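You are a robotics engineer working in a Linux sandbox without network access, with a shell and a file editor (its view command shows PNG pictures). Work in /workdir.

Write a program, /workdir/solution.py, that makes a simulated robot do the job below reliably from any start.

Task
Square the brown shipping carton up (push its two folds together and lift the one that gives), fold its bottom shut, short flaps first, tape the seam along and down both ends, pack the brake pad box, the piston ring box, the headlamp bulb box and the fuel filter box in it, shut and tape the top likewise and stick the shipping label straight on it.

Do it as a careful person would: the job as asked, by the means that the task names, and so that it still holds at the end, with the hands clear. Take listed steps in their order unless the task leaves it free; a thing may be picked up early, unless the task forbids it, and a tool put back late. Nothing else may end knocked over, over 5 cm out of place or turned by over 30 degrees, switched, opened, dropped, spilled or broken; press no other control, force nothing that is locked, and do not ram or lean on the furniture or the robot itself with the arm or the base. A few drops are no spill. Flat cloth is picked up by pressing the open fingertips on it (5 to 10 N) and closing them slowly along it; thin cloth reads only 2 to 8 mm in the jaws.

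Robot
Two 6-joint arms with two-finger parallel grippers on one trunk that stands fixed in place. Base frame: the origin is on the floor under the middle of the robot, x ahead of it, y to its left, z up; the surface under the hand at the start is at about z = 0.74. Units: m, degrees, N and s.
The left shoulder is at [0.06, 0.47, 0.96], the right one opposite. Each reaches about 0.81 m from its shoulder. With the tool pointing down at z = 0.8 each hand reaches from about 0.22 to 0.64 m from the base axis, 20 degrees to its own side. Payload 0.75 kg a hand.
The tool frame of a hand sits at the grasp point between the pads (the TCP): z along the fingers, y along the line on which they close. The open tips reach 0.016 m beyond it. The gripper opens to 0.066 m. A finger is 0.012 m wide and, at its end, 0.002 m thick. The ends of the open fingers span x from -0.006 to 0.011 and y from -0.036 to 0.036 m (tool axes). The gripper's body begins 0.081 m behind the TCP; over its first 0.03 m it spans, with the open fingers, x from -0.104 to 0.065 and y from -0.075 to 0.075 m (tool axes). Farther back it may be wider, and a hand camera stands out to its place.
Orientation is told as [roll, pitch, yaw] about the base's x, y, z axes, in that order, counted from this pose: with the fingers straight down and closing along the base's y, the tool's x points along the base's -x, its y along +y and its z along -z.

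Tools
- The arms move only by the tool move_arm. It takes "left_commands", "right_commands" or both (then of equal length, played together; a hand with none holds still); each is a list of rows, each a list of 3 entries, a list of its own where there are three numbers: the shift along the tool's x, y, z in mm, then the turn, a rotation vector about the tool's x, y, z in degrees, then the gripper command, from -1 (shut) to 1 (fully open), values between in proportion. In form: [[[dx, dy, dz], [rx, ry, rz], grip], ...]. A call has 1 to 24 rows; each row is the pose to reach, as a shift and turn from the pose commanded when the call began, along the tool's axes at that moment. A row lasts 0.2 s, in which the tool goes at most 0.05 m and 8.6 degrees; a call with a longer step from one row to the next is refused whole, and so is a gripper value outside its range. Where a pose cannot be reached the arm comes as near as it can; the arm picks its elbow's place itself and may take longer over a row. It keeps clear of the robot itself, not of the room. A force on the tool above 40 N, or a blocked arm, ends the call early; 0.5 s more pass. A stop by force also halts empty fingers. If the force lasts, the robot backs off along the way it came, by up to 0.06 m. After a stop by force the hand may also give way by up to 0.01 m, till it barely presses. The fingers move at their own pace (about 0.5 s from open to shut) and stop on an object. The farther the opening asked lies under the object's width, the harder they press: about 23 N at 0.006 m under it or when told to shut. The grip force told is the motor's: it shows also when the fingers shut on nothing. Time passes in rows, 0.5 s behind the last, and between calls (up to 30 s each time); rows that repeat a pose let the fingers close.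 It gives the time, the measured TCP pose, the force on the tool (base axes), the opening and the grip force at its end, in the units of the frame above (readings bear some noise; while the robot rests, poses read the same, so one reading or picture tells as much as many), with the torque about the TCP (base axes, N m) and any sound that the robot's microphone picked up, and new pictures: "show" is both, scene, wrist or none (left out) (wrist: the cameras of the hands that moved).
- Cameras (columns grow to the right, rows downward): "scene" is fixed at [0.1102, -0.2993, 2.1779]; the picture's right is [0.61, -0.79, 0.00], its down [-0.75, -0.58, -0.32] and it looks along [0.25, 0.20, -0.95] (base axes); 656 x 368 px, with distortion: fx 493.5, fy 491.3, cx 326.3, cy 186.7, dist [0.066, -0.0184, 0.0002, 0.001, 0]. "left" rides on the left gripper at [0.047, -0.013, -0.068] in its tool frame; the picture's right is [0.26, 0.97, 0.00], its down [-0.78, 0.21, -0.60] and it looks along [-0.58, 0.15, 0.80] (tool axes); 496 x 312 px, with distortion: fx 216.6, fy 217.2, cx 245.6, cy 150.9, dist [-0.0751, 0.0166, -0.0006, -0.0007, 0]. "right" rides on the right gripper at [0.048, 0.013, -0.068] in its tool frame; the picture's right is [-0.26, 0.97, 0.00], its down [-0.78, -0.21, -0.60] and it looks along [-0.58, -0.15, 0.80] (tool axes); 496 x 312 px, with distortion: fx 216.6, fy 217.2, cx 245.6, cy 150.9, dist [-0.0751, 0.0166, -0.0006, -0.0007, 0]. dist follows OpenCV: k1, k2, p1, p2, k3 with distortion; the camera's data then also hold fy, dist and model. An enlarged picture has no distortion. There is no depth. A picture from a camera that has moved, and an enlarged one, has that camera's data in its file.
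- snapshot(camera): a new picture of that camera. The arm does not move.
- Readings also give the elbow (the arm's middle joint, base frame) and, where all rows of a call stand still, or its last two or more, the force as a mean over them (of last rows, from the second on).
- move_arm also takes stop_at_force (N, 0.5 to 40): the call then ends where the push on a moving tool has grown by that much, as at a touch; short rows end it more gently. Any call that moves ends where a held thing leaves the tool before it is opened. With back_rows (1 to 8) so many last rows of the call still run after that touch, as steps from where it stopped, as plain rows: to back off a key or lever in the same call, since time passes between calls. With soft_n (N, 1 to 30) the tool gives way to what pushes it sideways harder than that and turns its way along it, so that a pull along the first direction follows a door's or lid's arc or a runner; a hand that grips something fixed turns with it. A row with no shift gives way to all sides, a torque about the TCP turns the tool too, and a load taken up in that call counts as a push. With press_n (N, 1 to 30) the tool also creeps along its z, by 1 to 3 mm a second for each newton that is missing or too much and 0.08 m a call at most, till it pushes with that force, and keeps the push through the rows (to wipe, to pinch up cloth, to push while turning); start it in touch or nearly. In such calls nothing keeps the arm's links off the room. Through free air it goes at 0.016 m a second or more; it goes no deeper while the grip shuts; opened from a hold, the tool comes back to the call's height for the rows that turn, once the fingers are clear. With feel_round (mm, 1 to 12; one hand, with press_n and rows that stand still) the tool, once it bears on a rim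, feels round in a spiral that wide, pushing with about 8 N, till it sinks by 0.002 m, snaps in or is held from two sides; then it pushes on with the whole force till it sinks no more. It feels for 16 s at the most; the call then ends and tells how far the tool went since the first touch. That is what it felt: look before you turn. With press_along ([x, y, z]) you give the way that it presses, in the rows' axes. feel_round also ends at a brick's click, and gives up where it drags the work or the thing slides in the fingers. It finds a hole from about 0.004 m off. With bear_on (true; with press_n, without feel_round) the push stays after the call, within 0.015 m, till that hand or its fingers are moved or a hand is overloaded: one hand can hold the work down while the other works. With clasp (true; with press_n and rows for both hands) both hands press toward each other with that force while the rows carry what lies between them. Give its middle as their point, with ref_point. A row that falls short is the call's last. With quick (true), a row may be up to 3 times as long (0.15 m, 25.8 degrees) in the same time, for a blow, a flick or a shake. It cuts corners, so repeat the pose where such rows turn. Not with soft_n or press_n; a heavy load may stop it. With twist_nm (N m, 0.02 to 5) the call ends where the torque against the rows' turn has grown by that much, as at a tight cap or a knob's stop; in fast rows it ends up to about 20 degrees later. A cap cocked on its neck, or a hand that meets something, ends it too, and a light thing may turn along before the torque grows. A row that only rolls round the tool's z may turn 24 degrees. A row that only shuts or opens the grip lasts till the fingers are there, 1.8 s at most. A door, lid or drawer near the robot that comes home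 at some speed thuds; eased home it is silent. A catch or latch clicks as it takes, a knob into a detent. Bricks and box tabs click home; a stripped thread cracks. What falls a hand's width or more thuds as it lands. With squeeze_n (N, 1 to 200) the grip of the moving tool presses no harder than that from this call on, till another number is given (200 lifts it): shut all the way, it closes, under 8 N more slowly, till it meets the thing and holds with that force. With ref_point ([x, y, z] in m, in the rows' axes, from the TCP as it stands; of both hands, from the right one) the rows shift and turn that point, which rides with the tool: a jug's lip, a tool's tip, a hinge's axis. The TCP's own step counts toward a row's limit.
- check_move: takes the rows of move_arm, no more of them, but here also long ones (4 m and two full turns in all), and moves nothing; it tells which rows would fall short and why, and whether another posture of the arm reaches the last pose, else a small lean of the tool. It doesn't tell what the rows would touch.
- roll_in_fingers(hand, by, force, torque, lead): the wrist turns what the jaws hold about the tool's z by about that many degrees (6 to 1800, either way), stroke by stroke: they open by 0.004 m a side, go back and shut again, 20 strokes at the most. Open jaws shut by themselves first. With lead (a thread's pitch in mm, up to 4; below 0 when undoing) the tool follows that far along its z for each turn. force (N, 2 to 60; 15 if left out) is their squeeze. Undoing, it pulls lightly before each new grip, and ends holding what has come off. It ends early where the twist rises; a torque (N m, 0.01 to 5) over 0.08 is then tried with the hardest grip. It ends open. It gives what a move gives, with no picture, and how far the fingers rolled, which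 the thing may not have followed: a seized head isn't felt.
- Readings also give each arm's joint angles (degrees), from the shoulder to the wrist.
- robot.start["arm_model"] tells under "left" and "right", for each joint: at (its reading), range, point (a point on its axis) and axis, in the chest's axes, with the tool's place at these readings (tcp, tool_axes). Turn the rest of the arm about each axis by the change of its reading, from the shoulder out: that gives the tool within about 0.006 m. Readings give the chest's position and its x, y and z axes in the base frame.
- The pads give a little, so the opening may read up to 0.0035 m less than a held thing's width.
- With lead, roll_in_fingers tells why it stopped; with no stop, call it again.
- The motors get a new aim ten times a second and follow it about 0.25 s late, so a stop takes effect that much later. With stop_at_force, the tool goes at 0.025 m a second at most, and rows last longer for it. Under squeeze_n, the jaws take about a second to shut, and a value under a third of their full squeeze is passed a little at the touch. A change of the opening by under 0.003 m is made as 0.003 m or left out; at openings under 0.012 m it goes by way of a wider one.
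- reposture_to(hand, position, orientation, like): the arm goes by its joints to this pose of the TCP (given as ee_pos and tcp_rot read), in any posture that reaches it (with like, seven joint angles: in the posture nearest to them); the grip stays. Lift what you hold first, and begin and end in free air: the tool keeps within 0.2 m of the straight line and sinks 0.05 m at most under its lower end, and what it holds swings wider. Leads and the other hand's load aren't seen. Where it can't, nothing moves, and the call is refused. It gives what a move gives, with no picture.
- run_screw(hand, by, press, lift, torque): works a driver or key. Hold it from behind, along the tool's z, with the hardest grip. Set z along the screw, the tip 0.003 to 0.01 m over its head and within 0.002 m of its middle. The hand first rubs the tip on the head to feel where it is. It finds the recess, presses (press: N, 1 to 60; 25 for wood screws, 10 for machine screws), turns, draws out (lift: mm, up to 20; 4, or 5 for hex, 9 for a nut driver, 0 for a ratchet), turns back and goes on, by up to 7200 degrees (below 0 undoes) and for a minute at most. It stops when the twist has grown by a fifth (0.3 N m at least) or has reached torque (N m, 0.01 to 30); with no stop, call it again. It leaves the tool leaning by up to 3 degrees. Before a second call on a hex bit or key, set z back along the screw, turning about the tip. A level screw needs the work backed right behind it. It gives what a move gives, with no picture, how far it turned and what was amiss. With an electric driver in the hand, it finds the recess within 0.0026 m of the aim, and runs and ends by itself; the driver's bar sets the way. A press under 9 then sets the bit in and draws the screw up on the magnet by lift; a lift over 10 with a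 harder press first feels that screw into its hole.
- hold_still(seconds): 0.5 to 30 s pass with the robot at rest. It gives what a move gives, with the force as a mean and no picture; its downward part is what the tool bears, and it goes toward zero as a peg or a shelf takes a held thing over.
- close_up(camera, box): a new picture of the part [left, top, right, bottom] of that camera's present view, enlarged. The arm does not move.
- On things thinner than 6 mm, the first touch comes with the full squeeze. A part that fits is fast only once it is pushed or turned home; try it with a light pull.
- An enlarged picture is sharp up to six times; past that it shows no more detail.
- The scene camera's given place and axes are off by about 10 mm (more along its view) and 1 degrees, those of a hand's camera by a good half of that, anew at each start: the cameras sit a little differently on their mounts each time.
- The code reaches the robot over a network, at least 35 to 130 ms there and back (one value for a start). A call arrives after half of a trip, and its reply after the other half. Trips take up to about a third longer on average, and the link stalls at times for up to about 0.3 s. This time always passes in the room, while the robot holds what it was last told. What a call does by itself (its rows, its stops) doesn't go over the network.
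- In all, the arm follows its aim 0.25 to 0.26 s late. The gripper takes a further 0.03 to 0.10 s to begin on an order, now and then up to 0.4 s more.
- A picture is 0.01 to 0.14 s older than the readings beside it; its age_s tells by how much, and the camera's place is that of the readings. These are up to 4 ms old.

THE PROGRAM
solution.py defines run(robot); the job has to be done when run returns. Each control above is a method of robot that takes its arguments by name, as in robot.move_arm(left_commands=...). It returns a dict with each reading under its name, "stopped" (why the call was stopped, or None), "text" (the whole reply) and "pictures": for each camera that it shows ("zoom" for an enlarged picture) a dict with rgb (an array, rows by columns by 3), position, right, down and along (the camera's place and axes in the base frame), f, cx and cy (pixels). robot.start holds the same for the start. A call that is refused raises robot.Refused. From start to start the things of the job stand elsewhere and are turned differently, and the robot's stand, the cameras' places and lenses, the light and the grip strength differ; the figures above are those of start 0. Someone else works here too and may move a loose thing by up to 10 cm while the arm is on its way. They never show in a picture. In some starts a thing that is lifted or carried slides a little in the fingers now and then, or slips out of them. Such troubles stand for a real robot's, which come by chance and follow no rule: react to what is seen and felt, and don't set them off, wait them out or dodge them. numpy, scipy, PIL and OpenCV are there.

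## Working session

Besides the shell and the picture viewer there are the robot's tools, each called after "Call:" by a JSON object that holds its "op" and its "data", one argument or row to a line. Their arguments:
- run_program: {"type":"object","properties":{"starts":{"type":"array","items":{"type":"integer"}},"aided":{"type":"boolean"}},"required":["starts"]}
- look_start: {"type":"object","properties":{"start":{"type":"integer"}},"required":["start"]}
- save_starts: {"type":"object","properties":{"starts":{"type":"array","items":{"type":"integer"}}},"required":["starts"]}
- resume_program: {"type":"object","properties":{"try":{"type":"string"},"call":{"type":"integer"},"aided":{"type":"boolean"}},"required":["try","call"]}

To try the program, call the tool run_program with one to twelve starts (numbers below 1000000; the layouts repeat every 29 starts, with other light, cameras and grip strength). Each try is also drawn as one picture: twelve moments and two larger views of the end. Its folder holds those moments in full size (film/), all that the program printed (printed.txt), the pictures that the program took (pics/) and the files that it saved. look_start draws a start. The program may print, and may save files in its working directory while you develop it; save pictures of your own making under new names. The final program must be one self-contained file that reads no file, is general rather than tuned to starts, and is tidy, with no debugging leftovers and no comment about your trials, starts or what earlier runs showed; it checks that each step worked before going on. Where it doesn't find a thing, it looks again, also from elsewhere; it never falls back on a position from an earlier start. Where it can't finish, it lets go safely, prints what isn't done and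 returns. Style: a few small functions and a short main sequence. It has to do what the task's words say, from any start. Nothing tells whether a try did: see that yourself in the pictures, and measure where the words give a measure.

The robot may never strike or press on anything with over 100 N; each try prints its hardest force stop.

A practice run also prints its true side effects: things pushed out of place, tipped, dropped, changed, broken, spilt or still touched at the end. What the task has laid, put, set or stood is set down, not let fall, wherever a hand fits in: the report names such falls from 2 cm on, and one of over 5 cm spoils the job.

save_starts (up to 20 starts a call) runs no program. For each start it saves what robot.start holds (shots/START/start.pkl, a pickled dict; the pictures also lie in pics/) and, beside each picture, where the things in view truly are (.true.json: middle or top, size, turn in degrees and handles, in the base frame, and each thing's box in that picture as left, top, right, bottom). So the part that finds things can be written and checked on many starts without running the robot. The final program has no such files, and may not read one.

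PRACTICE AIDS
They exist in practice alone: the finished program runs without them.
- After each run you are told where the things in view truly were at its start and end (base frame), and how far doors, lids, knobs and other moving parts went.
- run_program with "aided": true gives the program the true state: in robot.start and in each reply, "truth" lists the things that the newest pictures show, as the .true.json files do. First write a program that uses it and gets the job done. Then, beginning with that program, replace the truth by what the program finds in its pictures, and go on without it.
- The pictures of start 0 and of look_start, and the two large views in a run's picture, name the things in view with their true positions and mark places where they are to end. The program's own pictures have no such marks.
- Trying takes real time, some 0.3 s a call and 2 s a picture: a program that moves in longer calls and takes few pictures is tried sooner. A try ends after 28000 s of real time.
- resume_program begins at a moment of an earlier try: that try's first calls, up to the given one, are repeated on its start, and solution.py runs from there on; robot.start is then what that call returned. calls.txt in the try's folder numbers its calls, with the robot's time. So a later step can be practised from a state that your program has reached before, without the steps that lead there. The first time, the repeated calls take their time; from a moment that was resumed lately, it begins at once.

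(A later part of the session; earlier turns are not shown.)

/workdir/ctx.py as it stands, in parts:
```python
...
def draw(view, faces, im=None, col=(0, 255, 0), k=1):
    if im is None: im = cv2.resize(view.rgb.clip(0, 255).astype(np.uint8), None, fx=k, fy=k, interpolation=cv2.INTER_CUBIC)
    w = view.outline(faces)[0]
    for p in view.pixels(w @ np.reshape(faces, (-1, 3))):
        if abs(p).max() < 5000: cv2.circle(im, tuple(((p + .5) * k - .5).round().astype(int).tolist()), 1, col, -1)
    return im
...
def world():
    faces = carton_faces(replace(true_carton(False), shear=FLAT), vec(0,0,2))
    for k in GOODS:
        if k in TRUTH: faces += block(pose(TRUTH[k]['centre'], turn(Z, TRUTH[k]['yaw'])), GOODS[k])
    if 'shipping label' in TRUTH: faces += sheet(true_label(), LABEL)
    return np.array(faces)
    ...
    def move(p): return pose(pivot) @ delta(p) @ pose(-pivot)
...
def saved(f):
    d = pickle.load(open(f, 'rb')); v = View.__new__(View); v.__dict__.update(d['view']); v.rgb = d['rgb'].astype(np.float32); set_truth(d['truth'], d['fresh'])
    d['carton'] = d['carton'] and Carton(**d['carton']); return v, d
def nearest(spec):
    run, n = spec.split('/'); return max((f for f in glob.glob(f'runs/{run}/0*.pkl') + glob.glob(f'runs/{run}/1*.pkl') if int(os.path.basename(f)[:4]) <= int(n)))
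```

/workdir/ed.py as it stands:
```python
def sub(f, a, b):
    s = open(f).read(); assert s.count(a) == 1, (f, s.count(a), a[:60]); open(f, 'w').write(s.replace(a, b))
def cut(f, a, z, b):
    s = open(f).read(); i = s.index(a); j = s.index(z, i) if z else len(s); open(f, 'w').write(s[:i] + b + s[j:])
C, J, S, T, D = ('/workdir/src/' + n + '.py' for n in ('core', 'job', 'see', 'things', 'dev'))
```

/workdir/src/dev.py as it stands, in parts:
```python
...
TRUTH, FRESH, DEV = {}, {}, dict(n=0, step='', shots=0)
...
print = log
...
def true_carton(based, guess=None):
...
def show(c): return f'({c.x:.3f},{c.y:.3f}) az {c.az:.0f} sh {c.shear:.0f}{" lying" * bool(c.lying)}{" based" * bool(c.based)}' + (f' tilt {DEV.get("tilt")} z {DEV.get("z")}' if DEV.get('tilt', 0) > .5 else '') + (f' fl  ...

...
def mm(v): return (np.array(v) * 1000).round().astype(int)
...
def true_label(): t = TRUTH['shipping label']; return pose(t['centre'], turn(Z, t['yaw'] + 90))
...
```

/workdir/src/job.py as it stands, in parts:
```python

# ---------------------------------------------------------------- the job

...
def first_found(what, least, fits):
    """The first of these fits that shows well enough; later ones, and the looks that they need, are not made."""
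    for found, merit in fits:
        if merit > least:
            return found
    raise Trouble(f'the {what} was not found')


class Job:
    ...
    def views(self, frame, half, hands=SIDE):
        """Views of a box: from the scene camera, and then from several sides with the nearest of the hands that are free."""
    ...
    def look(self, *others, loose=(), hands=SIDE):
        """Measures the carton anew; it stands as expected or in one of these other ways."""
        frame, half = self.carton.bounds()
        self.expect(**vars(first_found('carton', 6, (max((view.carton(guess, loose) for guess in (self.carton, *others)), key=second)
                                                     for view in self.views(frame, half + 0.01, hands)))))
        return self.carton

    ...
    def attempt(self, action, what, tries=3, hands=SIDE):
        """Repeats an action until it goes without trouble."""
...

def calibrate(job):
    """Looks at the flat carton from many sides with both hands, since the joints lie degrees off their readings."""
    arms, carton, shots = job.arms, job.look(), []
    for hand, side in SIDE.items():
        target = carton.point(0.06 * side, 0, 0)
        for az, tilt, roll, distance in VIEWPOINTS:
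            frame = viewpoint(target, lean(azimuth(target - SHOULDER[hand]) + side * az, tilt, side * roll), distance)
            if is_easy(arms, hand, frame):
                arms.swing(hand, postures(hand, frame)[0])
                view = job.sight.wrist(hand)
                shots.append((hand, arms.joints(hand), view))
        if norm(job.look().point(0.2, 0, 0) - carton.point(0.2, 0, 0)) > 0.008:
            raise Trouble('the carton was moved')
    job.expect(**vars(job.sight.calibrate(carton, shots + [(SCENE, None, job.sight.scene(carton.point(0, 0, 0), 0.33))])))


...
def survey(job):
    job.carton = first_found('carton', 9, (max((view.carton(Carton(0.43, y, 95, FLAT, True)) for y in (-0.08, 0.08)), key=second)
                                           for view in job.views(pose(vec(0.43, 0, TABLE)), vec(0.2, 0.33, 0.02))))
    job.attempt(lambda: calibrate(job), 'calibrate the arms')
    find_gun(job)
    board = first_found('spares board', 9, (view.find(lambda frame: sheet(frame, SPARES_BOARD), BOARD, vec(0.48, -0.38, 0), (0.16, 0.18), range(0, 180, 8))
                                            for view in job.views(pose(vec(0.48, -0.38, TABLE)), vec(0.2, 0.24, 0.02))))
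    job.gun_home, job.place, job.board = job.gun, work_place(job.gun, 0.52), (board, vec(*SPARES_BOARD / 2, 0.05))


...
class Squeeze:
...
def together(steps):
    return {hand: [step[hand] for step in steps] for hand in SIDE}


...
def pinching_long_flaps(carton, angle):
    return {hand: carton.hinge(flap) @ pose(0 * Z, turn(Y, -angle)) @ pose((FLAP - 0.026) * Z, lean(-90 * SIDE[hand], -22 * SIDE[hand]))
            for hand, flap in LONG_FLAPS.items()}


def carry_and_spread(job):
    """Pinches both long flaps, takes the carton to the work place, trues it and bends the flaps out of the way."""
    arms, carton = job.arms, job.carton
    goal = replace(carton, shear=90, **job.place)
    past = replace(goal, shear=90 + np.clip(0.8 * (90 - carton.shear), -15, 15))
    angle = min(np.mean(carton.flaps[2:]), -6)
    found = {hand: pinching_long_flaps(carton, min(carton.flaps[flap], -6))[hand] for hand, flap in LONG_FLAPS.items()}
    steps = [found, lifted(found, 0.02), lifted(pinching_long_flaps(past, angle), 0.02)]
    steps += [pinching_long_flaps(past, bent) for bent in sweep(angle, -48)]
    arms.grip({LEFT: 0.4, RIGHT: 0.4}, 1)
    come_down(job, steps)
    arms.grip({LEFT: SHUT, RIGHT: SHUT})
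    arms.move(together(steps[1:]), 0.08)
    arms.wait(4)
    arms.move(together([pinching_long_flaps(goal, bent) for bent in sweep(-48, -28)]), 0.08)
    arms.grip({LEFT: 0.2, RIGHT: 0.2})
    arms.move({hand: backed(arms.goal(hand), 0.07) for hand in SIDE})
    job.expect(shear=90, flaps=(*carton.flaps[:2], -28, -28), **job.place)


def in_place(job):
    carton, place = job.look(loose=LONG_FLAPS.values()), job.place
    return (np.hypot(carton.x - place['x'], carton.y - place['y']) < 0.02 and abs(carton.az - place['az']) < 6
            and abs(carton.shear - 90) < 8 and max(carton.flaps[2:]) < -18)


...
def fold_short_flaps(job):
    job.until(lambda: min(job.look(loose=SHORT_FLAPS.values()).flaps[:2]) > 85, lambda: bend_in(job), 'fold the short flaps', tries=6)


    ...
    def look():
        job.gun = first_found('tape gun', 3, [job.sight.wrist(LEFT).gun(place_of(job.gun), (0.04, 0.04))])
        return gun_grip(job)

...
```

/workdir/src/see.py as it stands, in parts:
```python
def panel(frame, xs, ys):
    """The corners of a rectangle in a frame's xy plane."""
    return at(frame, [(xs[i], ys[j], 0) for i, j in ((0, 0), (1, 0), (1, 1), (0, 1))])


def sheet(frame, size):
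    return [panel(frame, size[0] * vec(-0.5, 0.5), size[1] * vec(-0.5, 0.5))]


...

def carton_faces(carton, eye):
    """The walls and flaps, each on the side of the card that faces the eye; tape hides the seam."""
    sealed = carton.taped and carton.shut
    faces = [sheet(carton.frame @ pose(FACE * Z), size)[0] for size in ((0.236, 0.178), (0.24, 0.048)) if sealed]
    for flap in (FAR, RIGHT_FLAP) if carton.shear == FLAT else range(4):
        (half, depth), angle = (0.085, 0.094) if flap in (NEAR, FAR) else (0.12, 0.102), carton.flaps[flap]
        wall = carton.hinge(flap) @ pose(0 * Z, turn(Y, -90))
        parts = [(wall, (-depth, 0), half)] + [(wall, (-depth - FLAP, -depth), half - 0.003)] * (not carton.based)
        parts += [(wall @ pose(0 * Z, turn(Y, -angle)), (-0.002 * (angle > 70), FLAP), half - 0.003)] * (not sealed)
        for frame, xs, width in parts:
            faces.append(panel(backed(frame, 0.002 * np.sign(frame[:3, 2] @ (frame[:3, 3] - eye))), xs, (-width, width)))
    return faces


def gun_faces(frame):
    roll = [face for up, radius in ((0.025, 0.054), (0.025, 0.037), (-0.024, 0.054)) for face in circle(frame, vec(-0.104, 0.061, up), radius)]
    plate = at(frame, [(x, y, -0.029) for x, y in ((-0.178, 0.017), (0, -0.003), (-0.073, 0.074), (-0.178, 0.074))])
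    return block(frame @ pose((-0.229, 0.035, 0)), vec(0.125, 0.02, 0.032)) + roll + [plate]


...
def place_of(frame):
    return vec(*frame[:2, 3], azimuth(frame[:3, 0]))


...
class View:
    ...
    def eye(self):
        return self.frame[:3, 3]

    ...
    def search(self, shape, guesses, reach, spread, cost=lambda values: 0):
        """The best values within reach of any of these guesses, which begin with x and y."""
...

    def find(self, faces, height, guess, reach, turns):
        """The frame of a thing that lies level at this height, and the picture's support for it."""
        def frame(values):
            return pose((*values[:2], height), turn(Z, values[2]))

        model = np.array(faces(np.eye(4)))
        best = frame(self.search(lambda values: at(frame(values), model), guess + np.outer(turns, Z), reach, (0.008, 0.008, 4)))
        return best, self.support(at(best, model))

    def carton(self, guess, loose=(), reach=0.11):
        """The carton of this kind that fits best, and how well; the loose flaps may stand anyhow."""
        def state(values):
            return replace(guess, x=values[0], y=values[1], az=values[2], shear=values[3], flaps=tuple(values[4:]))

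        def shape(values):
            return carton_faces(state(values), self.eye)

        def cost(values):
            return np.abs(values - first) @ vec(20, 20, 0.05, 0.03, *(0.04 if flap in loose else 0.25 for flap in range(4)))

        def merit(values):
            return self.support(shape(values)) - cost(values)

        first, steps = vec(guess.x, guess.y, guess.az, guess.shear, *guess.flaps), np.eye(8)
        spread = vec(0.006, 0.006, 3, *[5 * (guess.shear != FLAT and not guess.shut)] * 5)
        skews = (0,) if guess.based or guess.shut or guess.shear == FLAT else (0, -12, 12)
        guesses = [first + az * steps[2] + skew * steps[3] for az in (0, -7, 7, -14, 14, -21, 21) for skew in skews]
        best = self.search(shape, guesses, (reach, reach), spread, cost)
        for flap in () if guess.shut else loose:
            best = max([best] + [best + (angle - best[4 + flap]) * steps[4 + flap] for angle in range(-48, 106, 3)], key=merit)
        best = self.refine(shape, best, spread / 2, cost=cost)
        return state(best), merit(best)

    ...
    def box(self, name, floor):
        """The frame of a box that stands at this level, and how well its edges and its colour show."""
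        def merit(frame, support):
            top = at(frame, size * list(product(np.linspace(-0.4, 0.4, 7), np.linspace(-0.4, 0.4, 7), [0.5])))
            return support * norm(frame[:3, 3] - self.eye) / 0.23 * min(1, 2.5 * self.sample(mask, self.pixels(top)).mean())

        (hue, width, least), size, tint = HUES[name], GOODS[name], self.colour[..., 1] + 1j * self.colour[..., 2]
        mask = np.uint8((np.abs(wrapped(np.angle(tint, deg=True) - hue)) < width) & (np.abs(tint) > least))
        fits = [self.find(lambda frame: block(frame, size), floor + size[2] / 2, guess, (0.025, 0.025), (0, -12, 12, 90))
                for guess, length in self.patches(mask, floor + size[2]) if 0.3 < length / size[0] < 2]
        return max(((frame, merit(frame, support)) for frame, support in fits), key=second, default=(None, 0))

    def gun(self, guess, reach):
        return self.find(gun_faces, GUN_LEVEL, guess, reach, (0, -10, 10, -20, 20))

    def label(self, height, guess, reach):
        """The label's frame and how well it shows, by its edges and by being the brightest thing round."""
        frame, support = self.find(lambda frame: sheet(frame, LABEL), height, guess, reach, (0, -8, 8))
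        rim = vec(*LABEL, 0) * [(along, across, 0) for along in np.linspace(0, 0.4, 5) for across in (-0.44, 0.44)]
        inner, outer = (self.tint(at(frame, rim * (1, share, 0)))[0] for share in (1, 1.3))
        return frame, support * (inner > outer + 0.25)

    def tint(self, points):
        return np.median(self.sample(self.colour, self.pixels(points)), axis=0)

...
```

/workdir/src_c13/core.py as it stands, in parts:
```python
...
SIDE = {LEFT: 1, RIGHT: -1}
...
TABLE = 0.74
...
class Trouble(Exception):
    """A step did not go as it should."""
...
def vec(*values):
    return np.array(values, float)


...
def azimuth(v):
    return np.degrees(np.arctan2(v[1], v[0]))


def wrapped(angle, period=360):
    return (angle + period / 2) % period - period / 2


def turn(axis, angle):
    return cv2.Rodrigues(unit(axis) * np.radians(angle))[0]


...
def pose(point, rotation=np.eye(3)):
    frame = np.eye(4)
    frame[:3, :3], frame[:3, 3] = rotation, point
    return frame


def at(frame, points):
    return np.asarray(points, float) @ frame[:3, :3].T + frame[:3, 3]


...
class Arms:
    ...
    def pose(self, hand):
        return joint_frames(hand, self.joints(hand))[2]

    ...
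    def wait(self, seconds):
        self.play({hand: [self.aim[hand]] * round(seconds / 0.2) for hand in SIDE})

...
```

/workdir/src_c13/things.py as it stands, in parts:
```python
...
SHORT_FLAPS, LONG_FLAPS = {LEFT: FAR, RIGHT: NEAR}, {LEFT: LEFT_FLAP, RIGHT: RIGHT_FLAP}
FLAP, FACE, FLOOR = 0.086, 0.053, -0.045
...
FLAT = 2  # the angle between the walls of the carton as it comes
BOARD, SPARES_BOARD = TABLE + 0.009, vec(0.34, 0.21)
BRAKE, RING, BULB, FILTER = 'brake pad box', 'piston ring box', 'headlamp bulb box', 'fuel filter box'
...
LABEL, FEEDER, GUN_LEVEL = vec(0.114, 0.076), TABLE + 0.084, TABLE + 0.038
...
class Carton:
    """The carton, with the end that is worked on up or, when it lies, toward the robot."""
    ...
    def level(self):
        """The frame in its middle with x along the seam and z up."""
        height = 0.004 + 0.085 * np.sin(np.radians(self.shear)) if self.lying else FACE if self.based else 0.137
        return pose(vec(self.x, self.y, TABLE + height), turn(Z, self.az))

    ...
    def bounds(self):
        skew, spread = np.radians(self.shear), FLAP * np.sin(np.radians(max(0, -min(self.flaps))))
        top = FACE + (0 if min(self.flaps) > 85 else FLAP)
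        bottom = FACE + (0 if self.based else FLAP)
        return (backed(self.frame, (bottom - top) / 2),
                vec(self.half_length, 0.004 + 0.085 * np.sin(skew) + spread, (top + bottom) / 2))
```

View /workdir/v/a.png

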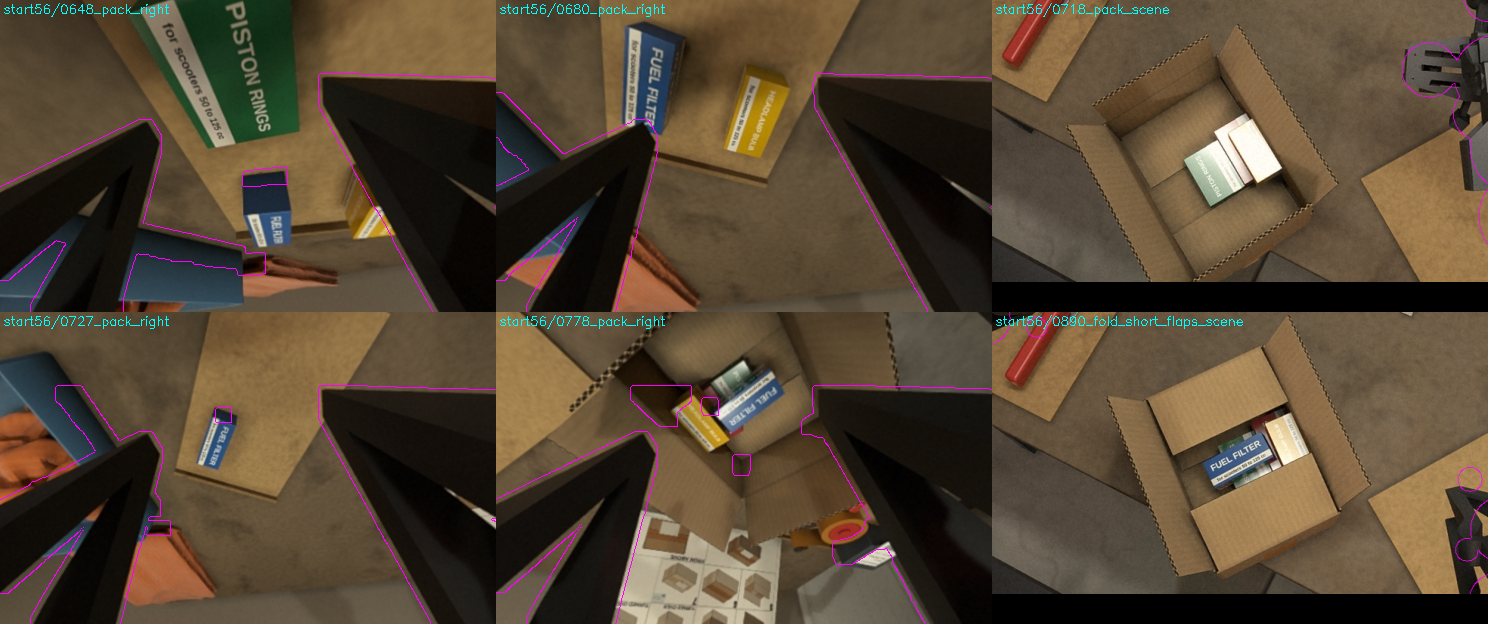

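```bash
cd /workdir; export OMP_NUM_THREADS=1; cat > e1.py <<'EOF'
from ed import *
cut(S, "    def find(self, faces, height, guess, reach, turns):", "    def carton(self, guess", '''    def find(self, model, height, guess, reach, turns, doubt=0.004):
        """The frame of a thing that lies level at this height, and the picture's support for it; the camera's height is in some doubt."""
        def frame(values):
            point = vec(*values[:2], height)
            return pose(point + values[3] * (self.eye - point) / (self.eye[2] - height), turn(Z, values[2]))

        guesses = [vec(*guess, 0) + (0, 0, az, 0) for az in turns]
        best = frame(self.search(lambda values: at(frame(values), model), guesses, reach, (0.008, 0.008, 4, doubt),
                                 lambda values: 0.5 * (values[..., 3] / doubt) ** 2))
        return pose((*best[:2, 3], height), best[:3, :3]), self.support(at(best, model))

    def flat_carton(self):
        flat = Carton(0, 0, 0, FLAT, True)
        model = at(inv(flat.level), carton_faces(flat, Z))
        frame, support = self.find(model, flat.level[2, 3], vec(0.43, 0, 95), (0.14, 0.22), range(-21, 22, 7), 0.02)
        return Carton(*place_of(frame), FLAT, True), support

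''')
sub(S, "self.find(lambda frame: block(frame, size), floor", "self.find(block(size), floor")
sub(S, "self.find(gun_faces, GUN_LEVEL", "self.find(gun_faces(), GUN_LEVEL")
sub(S, "self.find(lambda frame: sheet(frame, LABEL), height", "self.find([sheet(LABEL)], height")
cut(S, "def sheet(frame, size):", "def carton_faces", '''def sheet(size, frame=np.eye(4)):
    return panel(frame, size[0] * vec(-0.5, 0.5), size[1] * vec(-0.5, 0.5))


def block(size):
    return [sheet(np.roll(size, -k - 1), pose(side * size[k] / 2 * axis, np.roll(np.eye(3), -k - 1, 1)))
            for k, axis in enumerate((X, Y, Z)) for side in (-1, 1)]


def circle(centre, radius):
    """Slivers along a level circle."""
    return [panel(pose(centre, turn(Z, az)), (radius, radius + 1e-4), radius * vec(-0.2, 0.2)) for az in np.arange(0, 360, 22.5)]


''')
sub(S, "[sheet(carton.frame @ pose(FACE * Z), size)[0] for size in", "[sheet(size, carton.frame @ pose(FACE * Z)) for size in")
cut(S, "def gun_faces(frame):", "# ------", '''def gun_faces():
    roll = [face for up, radius in ((0.025, 0.054), (0.025, 0.037), (-0.024, 0.054)) for face in circle(vec(-0.104, 0.061, up), radius)]
    plate = [(x, y, -0.029) for x, y in ((-0.178, 0.017), (0, -0.003), (-0.073, 0.074), (-0.178, 0.074))]
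    return [*block(vec(0.125, 0.02, 0.032)) + vec(-0.229, 0.035, 0), *roll, plate]


''')
sub(J, "view.find(lambda frame: sheet(frame, SPARES_BOARD), BOARD", "view.find([sheet(SPARES_BOARD)], BOARD")
sub(J, '''def calibrate(job):''', '''def find_flat_carton(job):
    carton = first_found('carton', 9, (view.flat_carton() for view in job.views(pose(vec(0.43, 0, TABLE)), vec(0.2, 0.33, 0.02))))
    job.carton, job.arms.obstacles['carton'] = carton, carton.bounds()
    return carton


def calibrate(job):''')
sub(J, "job.arms, job.look(), []", "job.arms, find_flat_carton(job), []")
sub(J, "if norm(job.look().point(0.2, 0, 0) - carton.point(0.2, 0, 0)) > 0.008:", "if norm(find_flat_carton(job).point(0.2, 0, 0) - carton.point(0.2, 0, 0)) > 0.012:")
cut(J, "    job.carton = first_found('carton', 9, (max(", "    job.attempt(lambda: calibrate", "")
sub(J, '''    carton, place = job.look(loose=LONG_FLAPS.values()), job.place
''', '''    carton, place = job.look(loose=[flap for flap in LONG_FLAPS.values() if job.carton.flaps[flap] > -18]), job.place
''')
sub(J, "and abs(carton.shear - 90) < 8 and max(carton.flaps[2:]) < -18)", "and abs(carton.shear - 90) < 8 and max(carton.flaps[2:]) < -10 and sum(carton.flaps[2:]) < -32)")
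sub(J, '''    arms.wait(4)
    arms.move(together([pinching_long_flaps(goal, bent)''', '''    arms.wait(4)
    if not all(map(arms.holds, SIDE)):
        raise Trouble('a long flap is not between the fingers')
    arms.move(together([pinching_long_flaps(goal, bent)''')
sub(J, "flaps=(*carton.flaps[:2], -28, -28), **job.place)", "flaps=(*carton.flaps[:2], -25, -25), **job.place)")
sub(J, "min(job.look(loose=SHORT_FLAPS.values()).flaps[:2]) > 85", "min(job.look(loose=SHORT_FLAPS.values()).flaps[:2]) > 83")
EOF
python3 e1.py; sed -i 's/faces += block(pose(TRUTH\[k\]\[.centre.\], turn(Z, TRUTH\[k\]\[.yaw.\])), GOODS\[k\])/faces += list(at(pose(TRUTH[k]["centre"], turn(Z, TRUTH[k]["yaw"])), block(GOODS[k])))/; s/faces += sheet(true_label(), LABEL)/faces += [sheet(LABEL, true_label())]/' ctx.py
cat > t16.py <<'EOF'
exec(open('ctx.py').read())
for f in sorted(glob.glob('runs/151_*/000[1-4]_survey_scene.pkl') + glob.glob('runs/139_*/000[1-4]_survey_scene.pkl')):
    v, d = saved(f); t0 = time.time(); c, m = v.flat_carton(); t = true_carton(False); print(f[5:16], mm([c.x - t.x, c.y - t.y]), round(wrapped(c.az - t.az, 180)), round(m), end='; ')
print(time.time() - t0)
v, d = saved(nearest('151_start71/489')); 
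for loose in ((2, 3), ()):
    c, m = v.carton(replace(d['carton'], flaps=(0, 0, -25, -25)), loose); print(show(c), m)
for run, ns in (('151_start86', (622, 628, 632, 638, 646, 654, 678, 684, 702, 710, 713)), ('151_start56', (633, 639, 643, 648))):
  for n in ns:
    v, d = saved(nearest(f'{run}/{n}')); T = TRUTH[RING]; f, m = v.box(RING, BOARD)
    print(n, f'{mm(f[:2, 3] - T["centre"][:2])} {wrapped(azimuth(f[:3, 0]) - T["yaw"], 180):.0f} m{m:.1f}', end='; ')
EOF
python3 t16.py
```

```text
139_start25 [ -9 -19] 0 29; 139_start25 [ -9 -19] 0 38; 139_start28 [  4 -13] -1 32; 139_start34 [ 7 26] 0 29; 139_start42 [-6 -9] 0 26; 139_start44 [-8  2] 0 26; 139_start56 [  7 -14] 1 26; 151_start34 [ 7 26] 0 29; 151_start56 [  7 -14] 1 26; 151_start58 [20  4] 0 29; 151_start59 [ 5 10] 0 25; 151_start62 [-30  -5] 0 25; 151_start68 [-17   0] 0 30; 151_start68 [-17  -1] 0 40; 151_start71 [-20   9] -1 18; 151_start71 [-19   5] -1 23; 151_start73 [-12  14] -2 24; 151_start73 [-13  13] -2 33; 151_start80 [-15  16] 0 29; 151_start86 [-3  1] 0 25; 1.2085685729980469
(0.346,-0.032) az 38 sh 91 based fl [  1   1 -13 -25] 42.62725283446189
(0.346,-0.031) az 38 sh 91 based fl [  1   1 -26 -25] 39.51019199310334
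622 [-2  1] 0 m6.3; 628 [0 2] -0 m12.1; 632 [-11  21] 0 m9.8; 638 [-1  2] -0 m9.6; 646 [-2  1] -1 m5.6; 654 [0 2] -0 m12.3; 678 [0 2] -0 m12.0; 684 [-1  2] -1 m9.3; 702 [-2  0] -1 m8.3; 710 [-1  2] -0 m12.3; 713 [-2 -2] 0 m6.6; 633 [-7 -6] -1 m9.6; 639 [-7 -7] -1 m9.8; 643 [-8 -8] -1 m8.9; 648 [-8 -7] -1 m9.6; 
```

```bash
cd /workdir; export OMP_NUM_THREADS=1; grep -h -A14 "== [38] spread" runs/0[6-9]*/log.txt runs/1[0-2]*/log.txt | grep -o " g[0-9] " | sort | uniq -c; cat > t16.py <<'EOF'
exec(open('ctx.py').read())
ims = []
for s in (34, 58, 59, 68, 73, 80):
    fs = sorted(glob.glob(f'runs/151_start{s}/*put_label_on_scene.pkl'), key=lambda f: int(os.path.basename(f)[:4]))
    for f in fs[1::2]:
        v, d = saved(f); c = d['carton']; middle = c.frame @ pose(vec(0, .038, FACE)); F, m = v.label(middle[2, 3], place_of(middle), (.04, .04))
        sides = [v.tint(at(F, vec(*LABEL, 0) * [(a, s_ * k, 0) for a in np.linspace(-.4, .4, 9)])) for k in (.44, .6) for s_ in (-1, 1)]
        print(s, round(m), round(v.support([sheet(LABEL, F)])), *np.round(sides, 2), v.tint(c.point(0, 0, FACE) + np.outer(np.linspace(-.05, .05, 9), c.frame[:3, 0]) - .05 * c.frame[:3, 1]).round(2))
        if s in (59, 58, 73, 80): ims.append(draw(v, [sheet(LABEL, F)]))
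    for f in sorted(glob.glob(f'runs/151_start{s}/*take_label_*.pkl')):
        v, d = saved(f); F, m = v.label(FEEDER, place_of(true_label()), (.04, .04))
        print('   feeder', f[-9:-4], round(m), mm(F[:2, 3] - true_label()[:2, 3]), *np.round([v.tint(at(F, vec(*LABEL, 0) * [(a, s_ * k, 0) for a in np.linspace(-.4, .4, 9)])) for k in (.44, .6) for s_ in (-1, 1)], 2))
montage(ims[:6], 3, 'v/a.png', (400, 260), [''] * 6)
EOF
python3 t16.py | sed 's/  */ /g; s/\[ /[/g; s/0\././g'
```

```text
      7  g2 
      9  g3 
34 0 11 [5.38 .13 .11] [5.01 .2 .32] [5.03 .2 .31] [4.98 .2 .32] [5.04 .19 .31]
34 30 29 [5.57 -.01 . ] [5.56 -. . ] [5.24 .19 .17] [4.93 .2 .3 ] [5.05 .19 .31]
 feeder scene 31 [3 -1] [5.43 .02 .03] [5.33 .02 .04] [4.3 -.04 -.05] [4.21 -.03 -.03]
 feeder _left 14 [2 4] [5.46 .05 .06] [5.41 .05 .07] [4.36 . -.01] [4.29 -. -.01]
58 0 9 [5.29 .18 .2 ] [5. .22 .38] [5.03 .22 .38] [4.99 .23 .38] [5.05 .21 .37]
58 30 29 [5.55 . .04] [5.54 .01 .05] [5.12 .26 .32] [4.84 .21 .32] [5.04 .21 .38]
 feeder scene 28 [-2 -4] [5.28 .05 .1 ] [5.21 .05 .1 ] [4.02 .01 .02] [4.1 -. .02]
 feeder _left 15 [0 0] [5.55 .03 .07] [5.48 .03 .08] [4.45 -. .01] [4.36 -.02 .01]
59 0 8 [4.9 .37 .64] [4.99 .21 .36] [5.02 .21 .36] [4.97 .21 .36] [5.04 .21 .36]
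68 0 7 [4.97 .39 .52] [4.92 .27 .37] [4.97 .39 .52] [4.18 .24 .29] [5.05 .26 .39]
68 32 29 [5.58 .01 .05] [5.57 .01 .06] [5.11 .33 .36] [4.95 .26 .38] [5.01 .26 .39]
 feeder scene 30 [-4 2] [5.38 .09 .11] [5.31 .09 .11] [4.26 .04 .02] [4.18 .04 .03]
 feeder _left 11 [-2 3] [5.41 .05 .08] [5.37 .05 .09] [4.35 . .01] [4.26 . .02]
73 0 8 [5.01 .18 .34] [4.5 .15 .22] [4.88 .36 .62] [4.6 .2 .38] [5.05 .18 .34]
73 29 23 [5.57 -.03 .01] [5.56 -.03 .02] [5.01 .29 .45] [4.97 .18 .34] [5.04 .18 .34]
 feeder scene 27 [-3 -1] [5.27 .02 .07] [5.27 .02 .06] [4.08 -.03 -.02] [4.17 -.04 -.01]
 feeder _left 17 [-4 6] [5.44 .05 .1 ] [5.41 .04 .09] [4.33 . .02] [4.29 -. .02]
80 0 7 [5.12 .22 .38] [4.4 .16 .22] [5.52 .06 .14] [4.58 .16 .23] [5.16 .21 .37]
80 28 28 [5.59 . . ] [5.59 -. . ] [5.42 .16 .19] [4.3 .18 .26] [5.13 .21 .38]
 feeder scene 31 [-7 2] [5.49 .03 .09] [5.37 .04 .09] [4.4 -.02 .01] [4.3 -.01 .02]
 feeder _left 10 [-7 -1] [5.36 .04 .06] [5.32 .05 .07] [4.3 .01 . ] [4.24 .01 .02]
```

View /workdir/v/a.png

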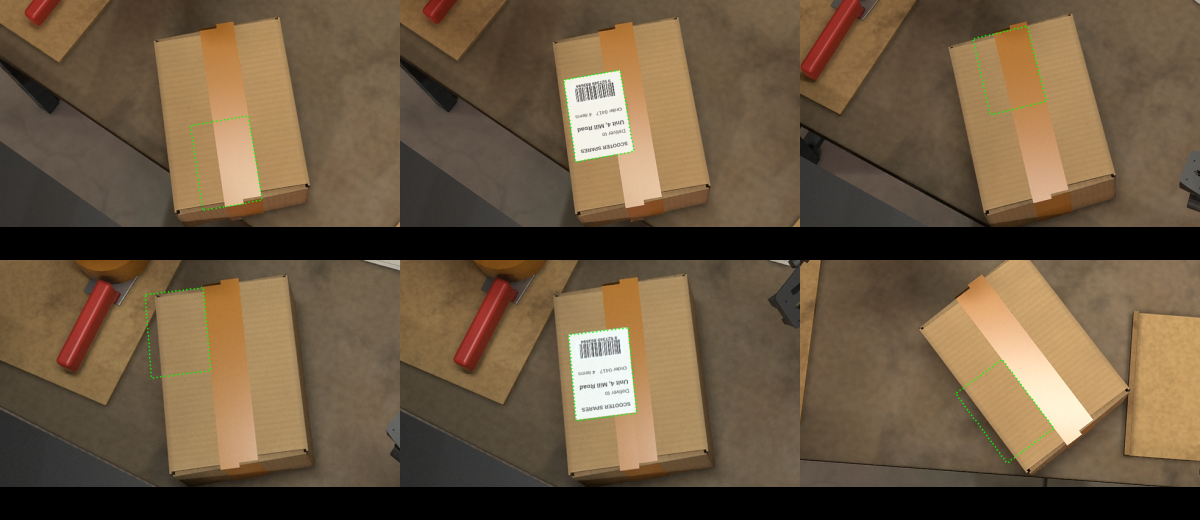

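```bash
cd /workdir && ls && wc -l src/*.py && cat bf.sh && cat brief.sh
```

```text
__pycache__
b.py
bf.sh
br.py
brief.sh
cal1.py
ctx.py
dry.py
dry2.py
dryhooks.py
e1.py
e10.py
e11.py
e12.py
e13.py
e14.py
e15.py
e16.py
e17.py
e18.py
e19.py
e2.py
e20.py
e21.py
e3.py
e4.py
e5.py
e6.py
e7.py
e8.py
e9.py
ed.py
ev1.py
ev1.sh
ev2.py
fix.py
id1.py
id2.py
id3.py
k1.py
k2.py
k3.py
k4.py
k5.py
k6.py
lay.py
lg.sh
lib.py
mk.sh
mont.py
null.py
once.py
pics
rect.py
rooms.py
runs
sheet.py
shots
solution.py
src
src_c10
src_c11
src_c12
src_c13
src_c8
src_c9
start0
t1.py
t10.py
t11.py
t12.py
t13.py
t14.py
t15.py
t16.py
t2.py
t3.py
t4.py
t5.py
t6.py
t7.py
t8.py
t9.py
v
x1.py
x10.py
x11.py
x12.py
x13.py
x14.py
x15.py
x1t.py
x2.py
x3.py
x4.py
x5.py
x6.py
x7.py
x8.py
x9.py
   435 src/core.py
   221 src/dev.py
   909 src/job.py
   341 src/see.py
    73 src/things.py
  1979 total
#!/bin/bash
# final build
cd /workdir && cat src/core.py src/things.py src/see.py src/job.py > solution.py && python3 -c "exec(open('solution.py').read())" && wc -l solution.py
#!/bin/bash
# brief.sh RUN [START...] : only the noteworthy lines
r=$1; shift
for d in runs/${r}_start*; do s=${d##*start}; [ $# -gt 0 ] && [[ ! " $* " =~ " $s " ]] && continue
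echo "# $s"; awk '/^==/{h=$2" "$3; next} /Trouble|FAILED|NOT FOUND|BARE|!!|REFUSED|NOTE|Traceback|Error|labelled|ASIDE|File/{if(h){print "  ["h"]"; h=""} print}' $d/log.txt | sed -e 's/ fl \[0 0 0 0\]//; s/; the commanded pose is now the measured one//; s/Trouble in trying to/T:/; s/  */ /g; s/\[ /[/g' | cut -c1-${W:-150} | head -${N:-30}; done
```

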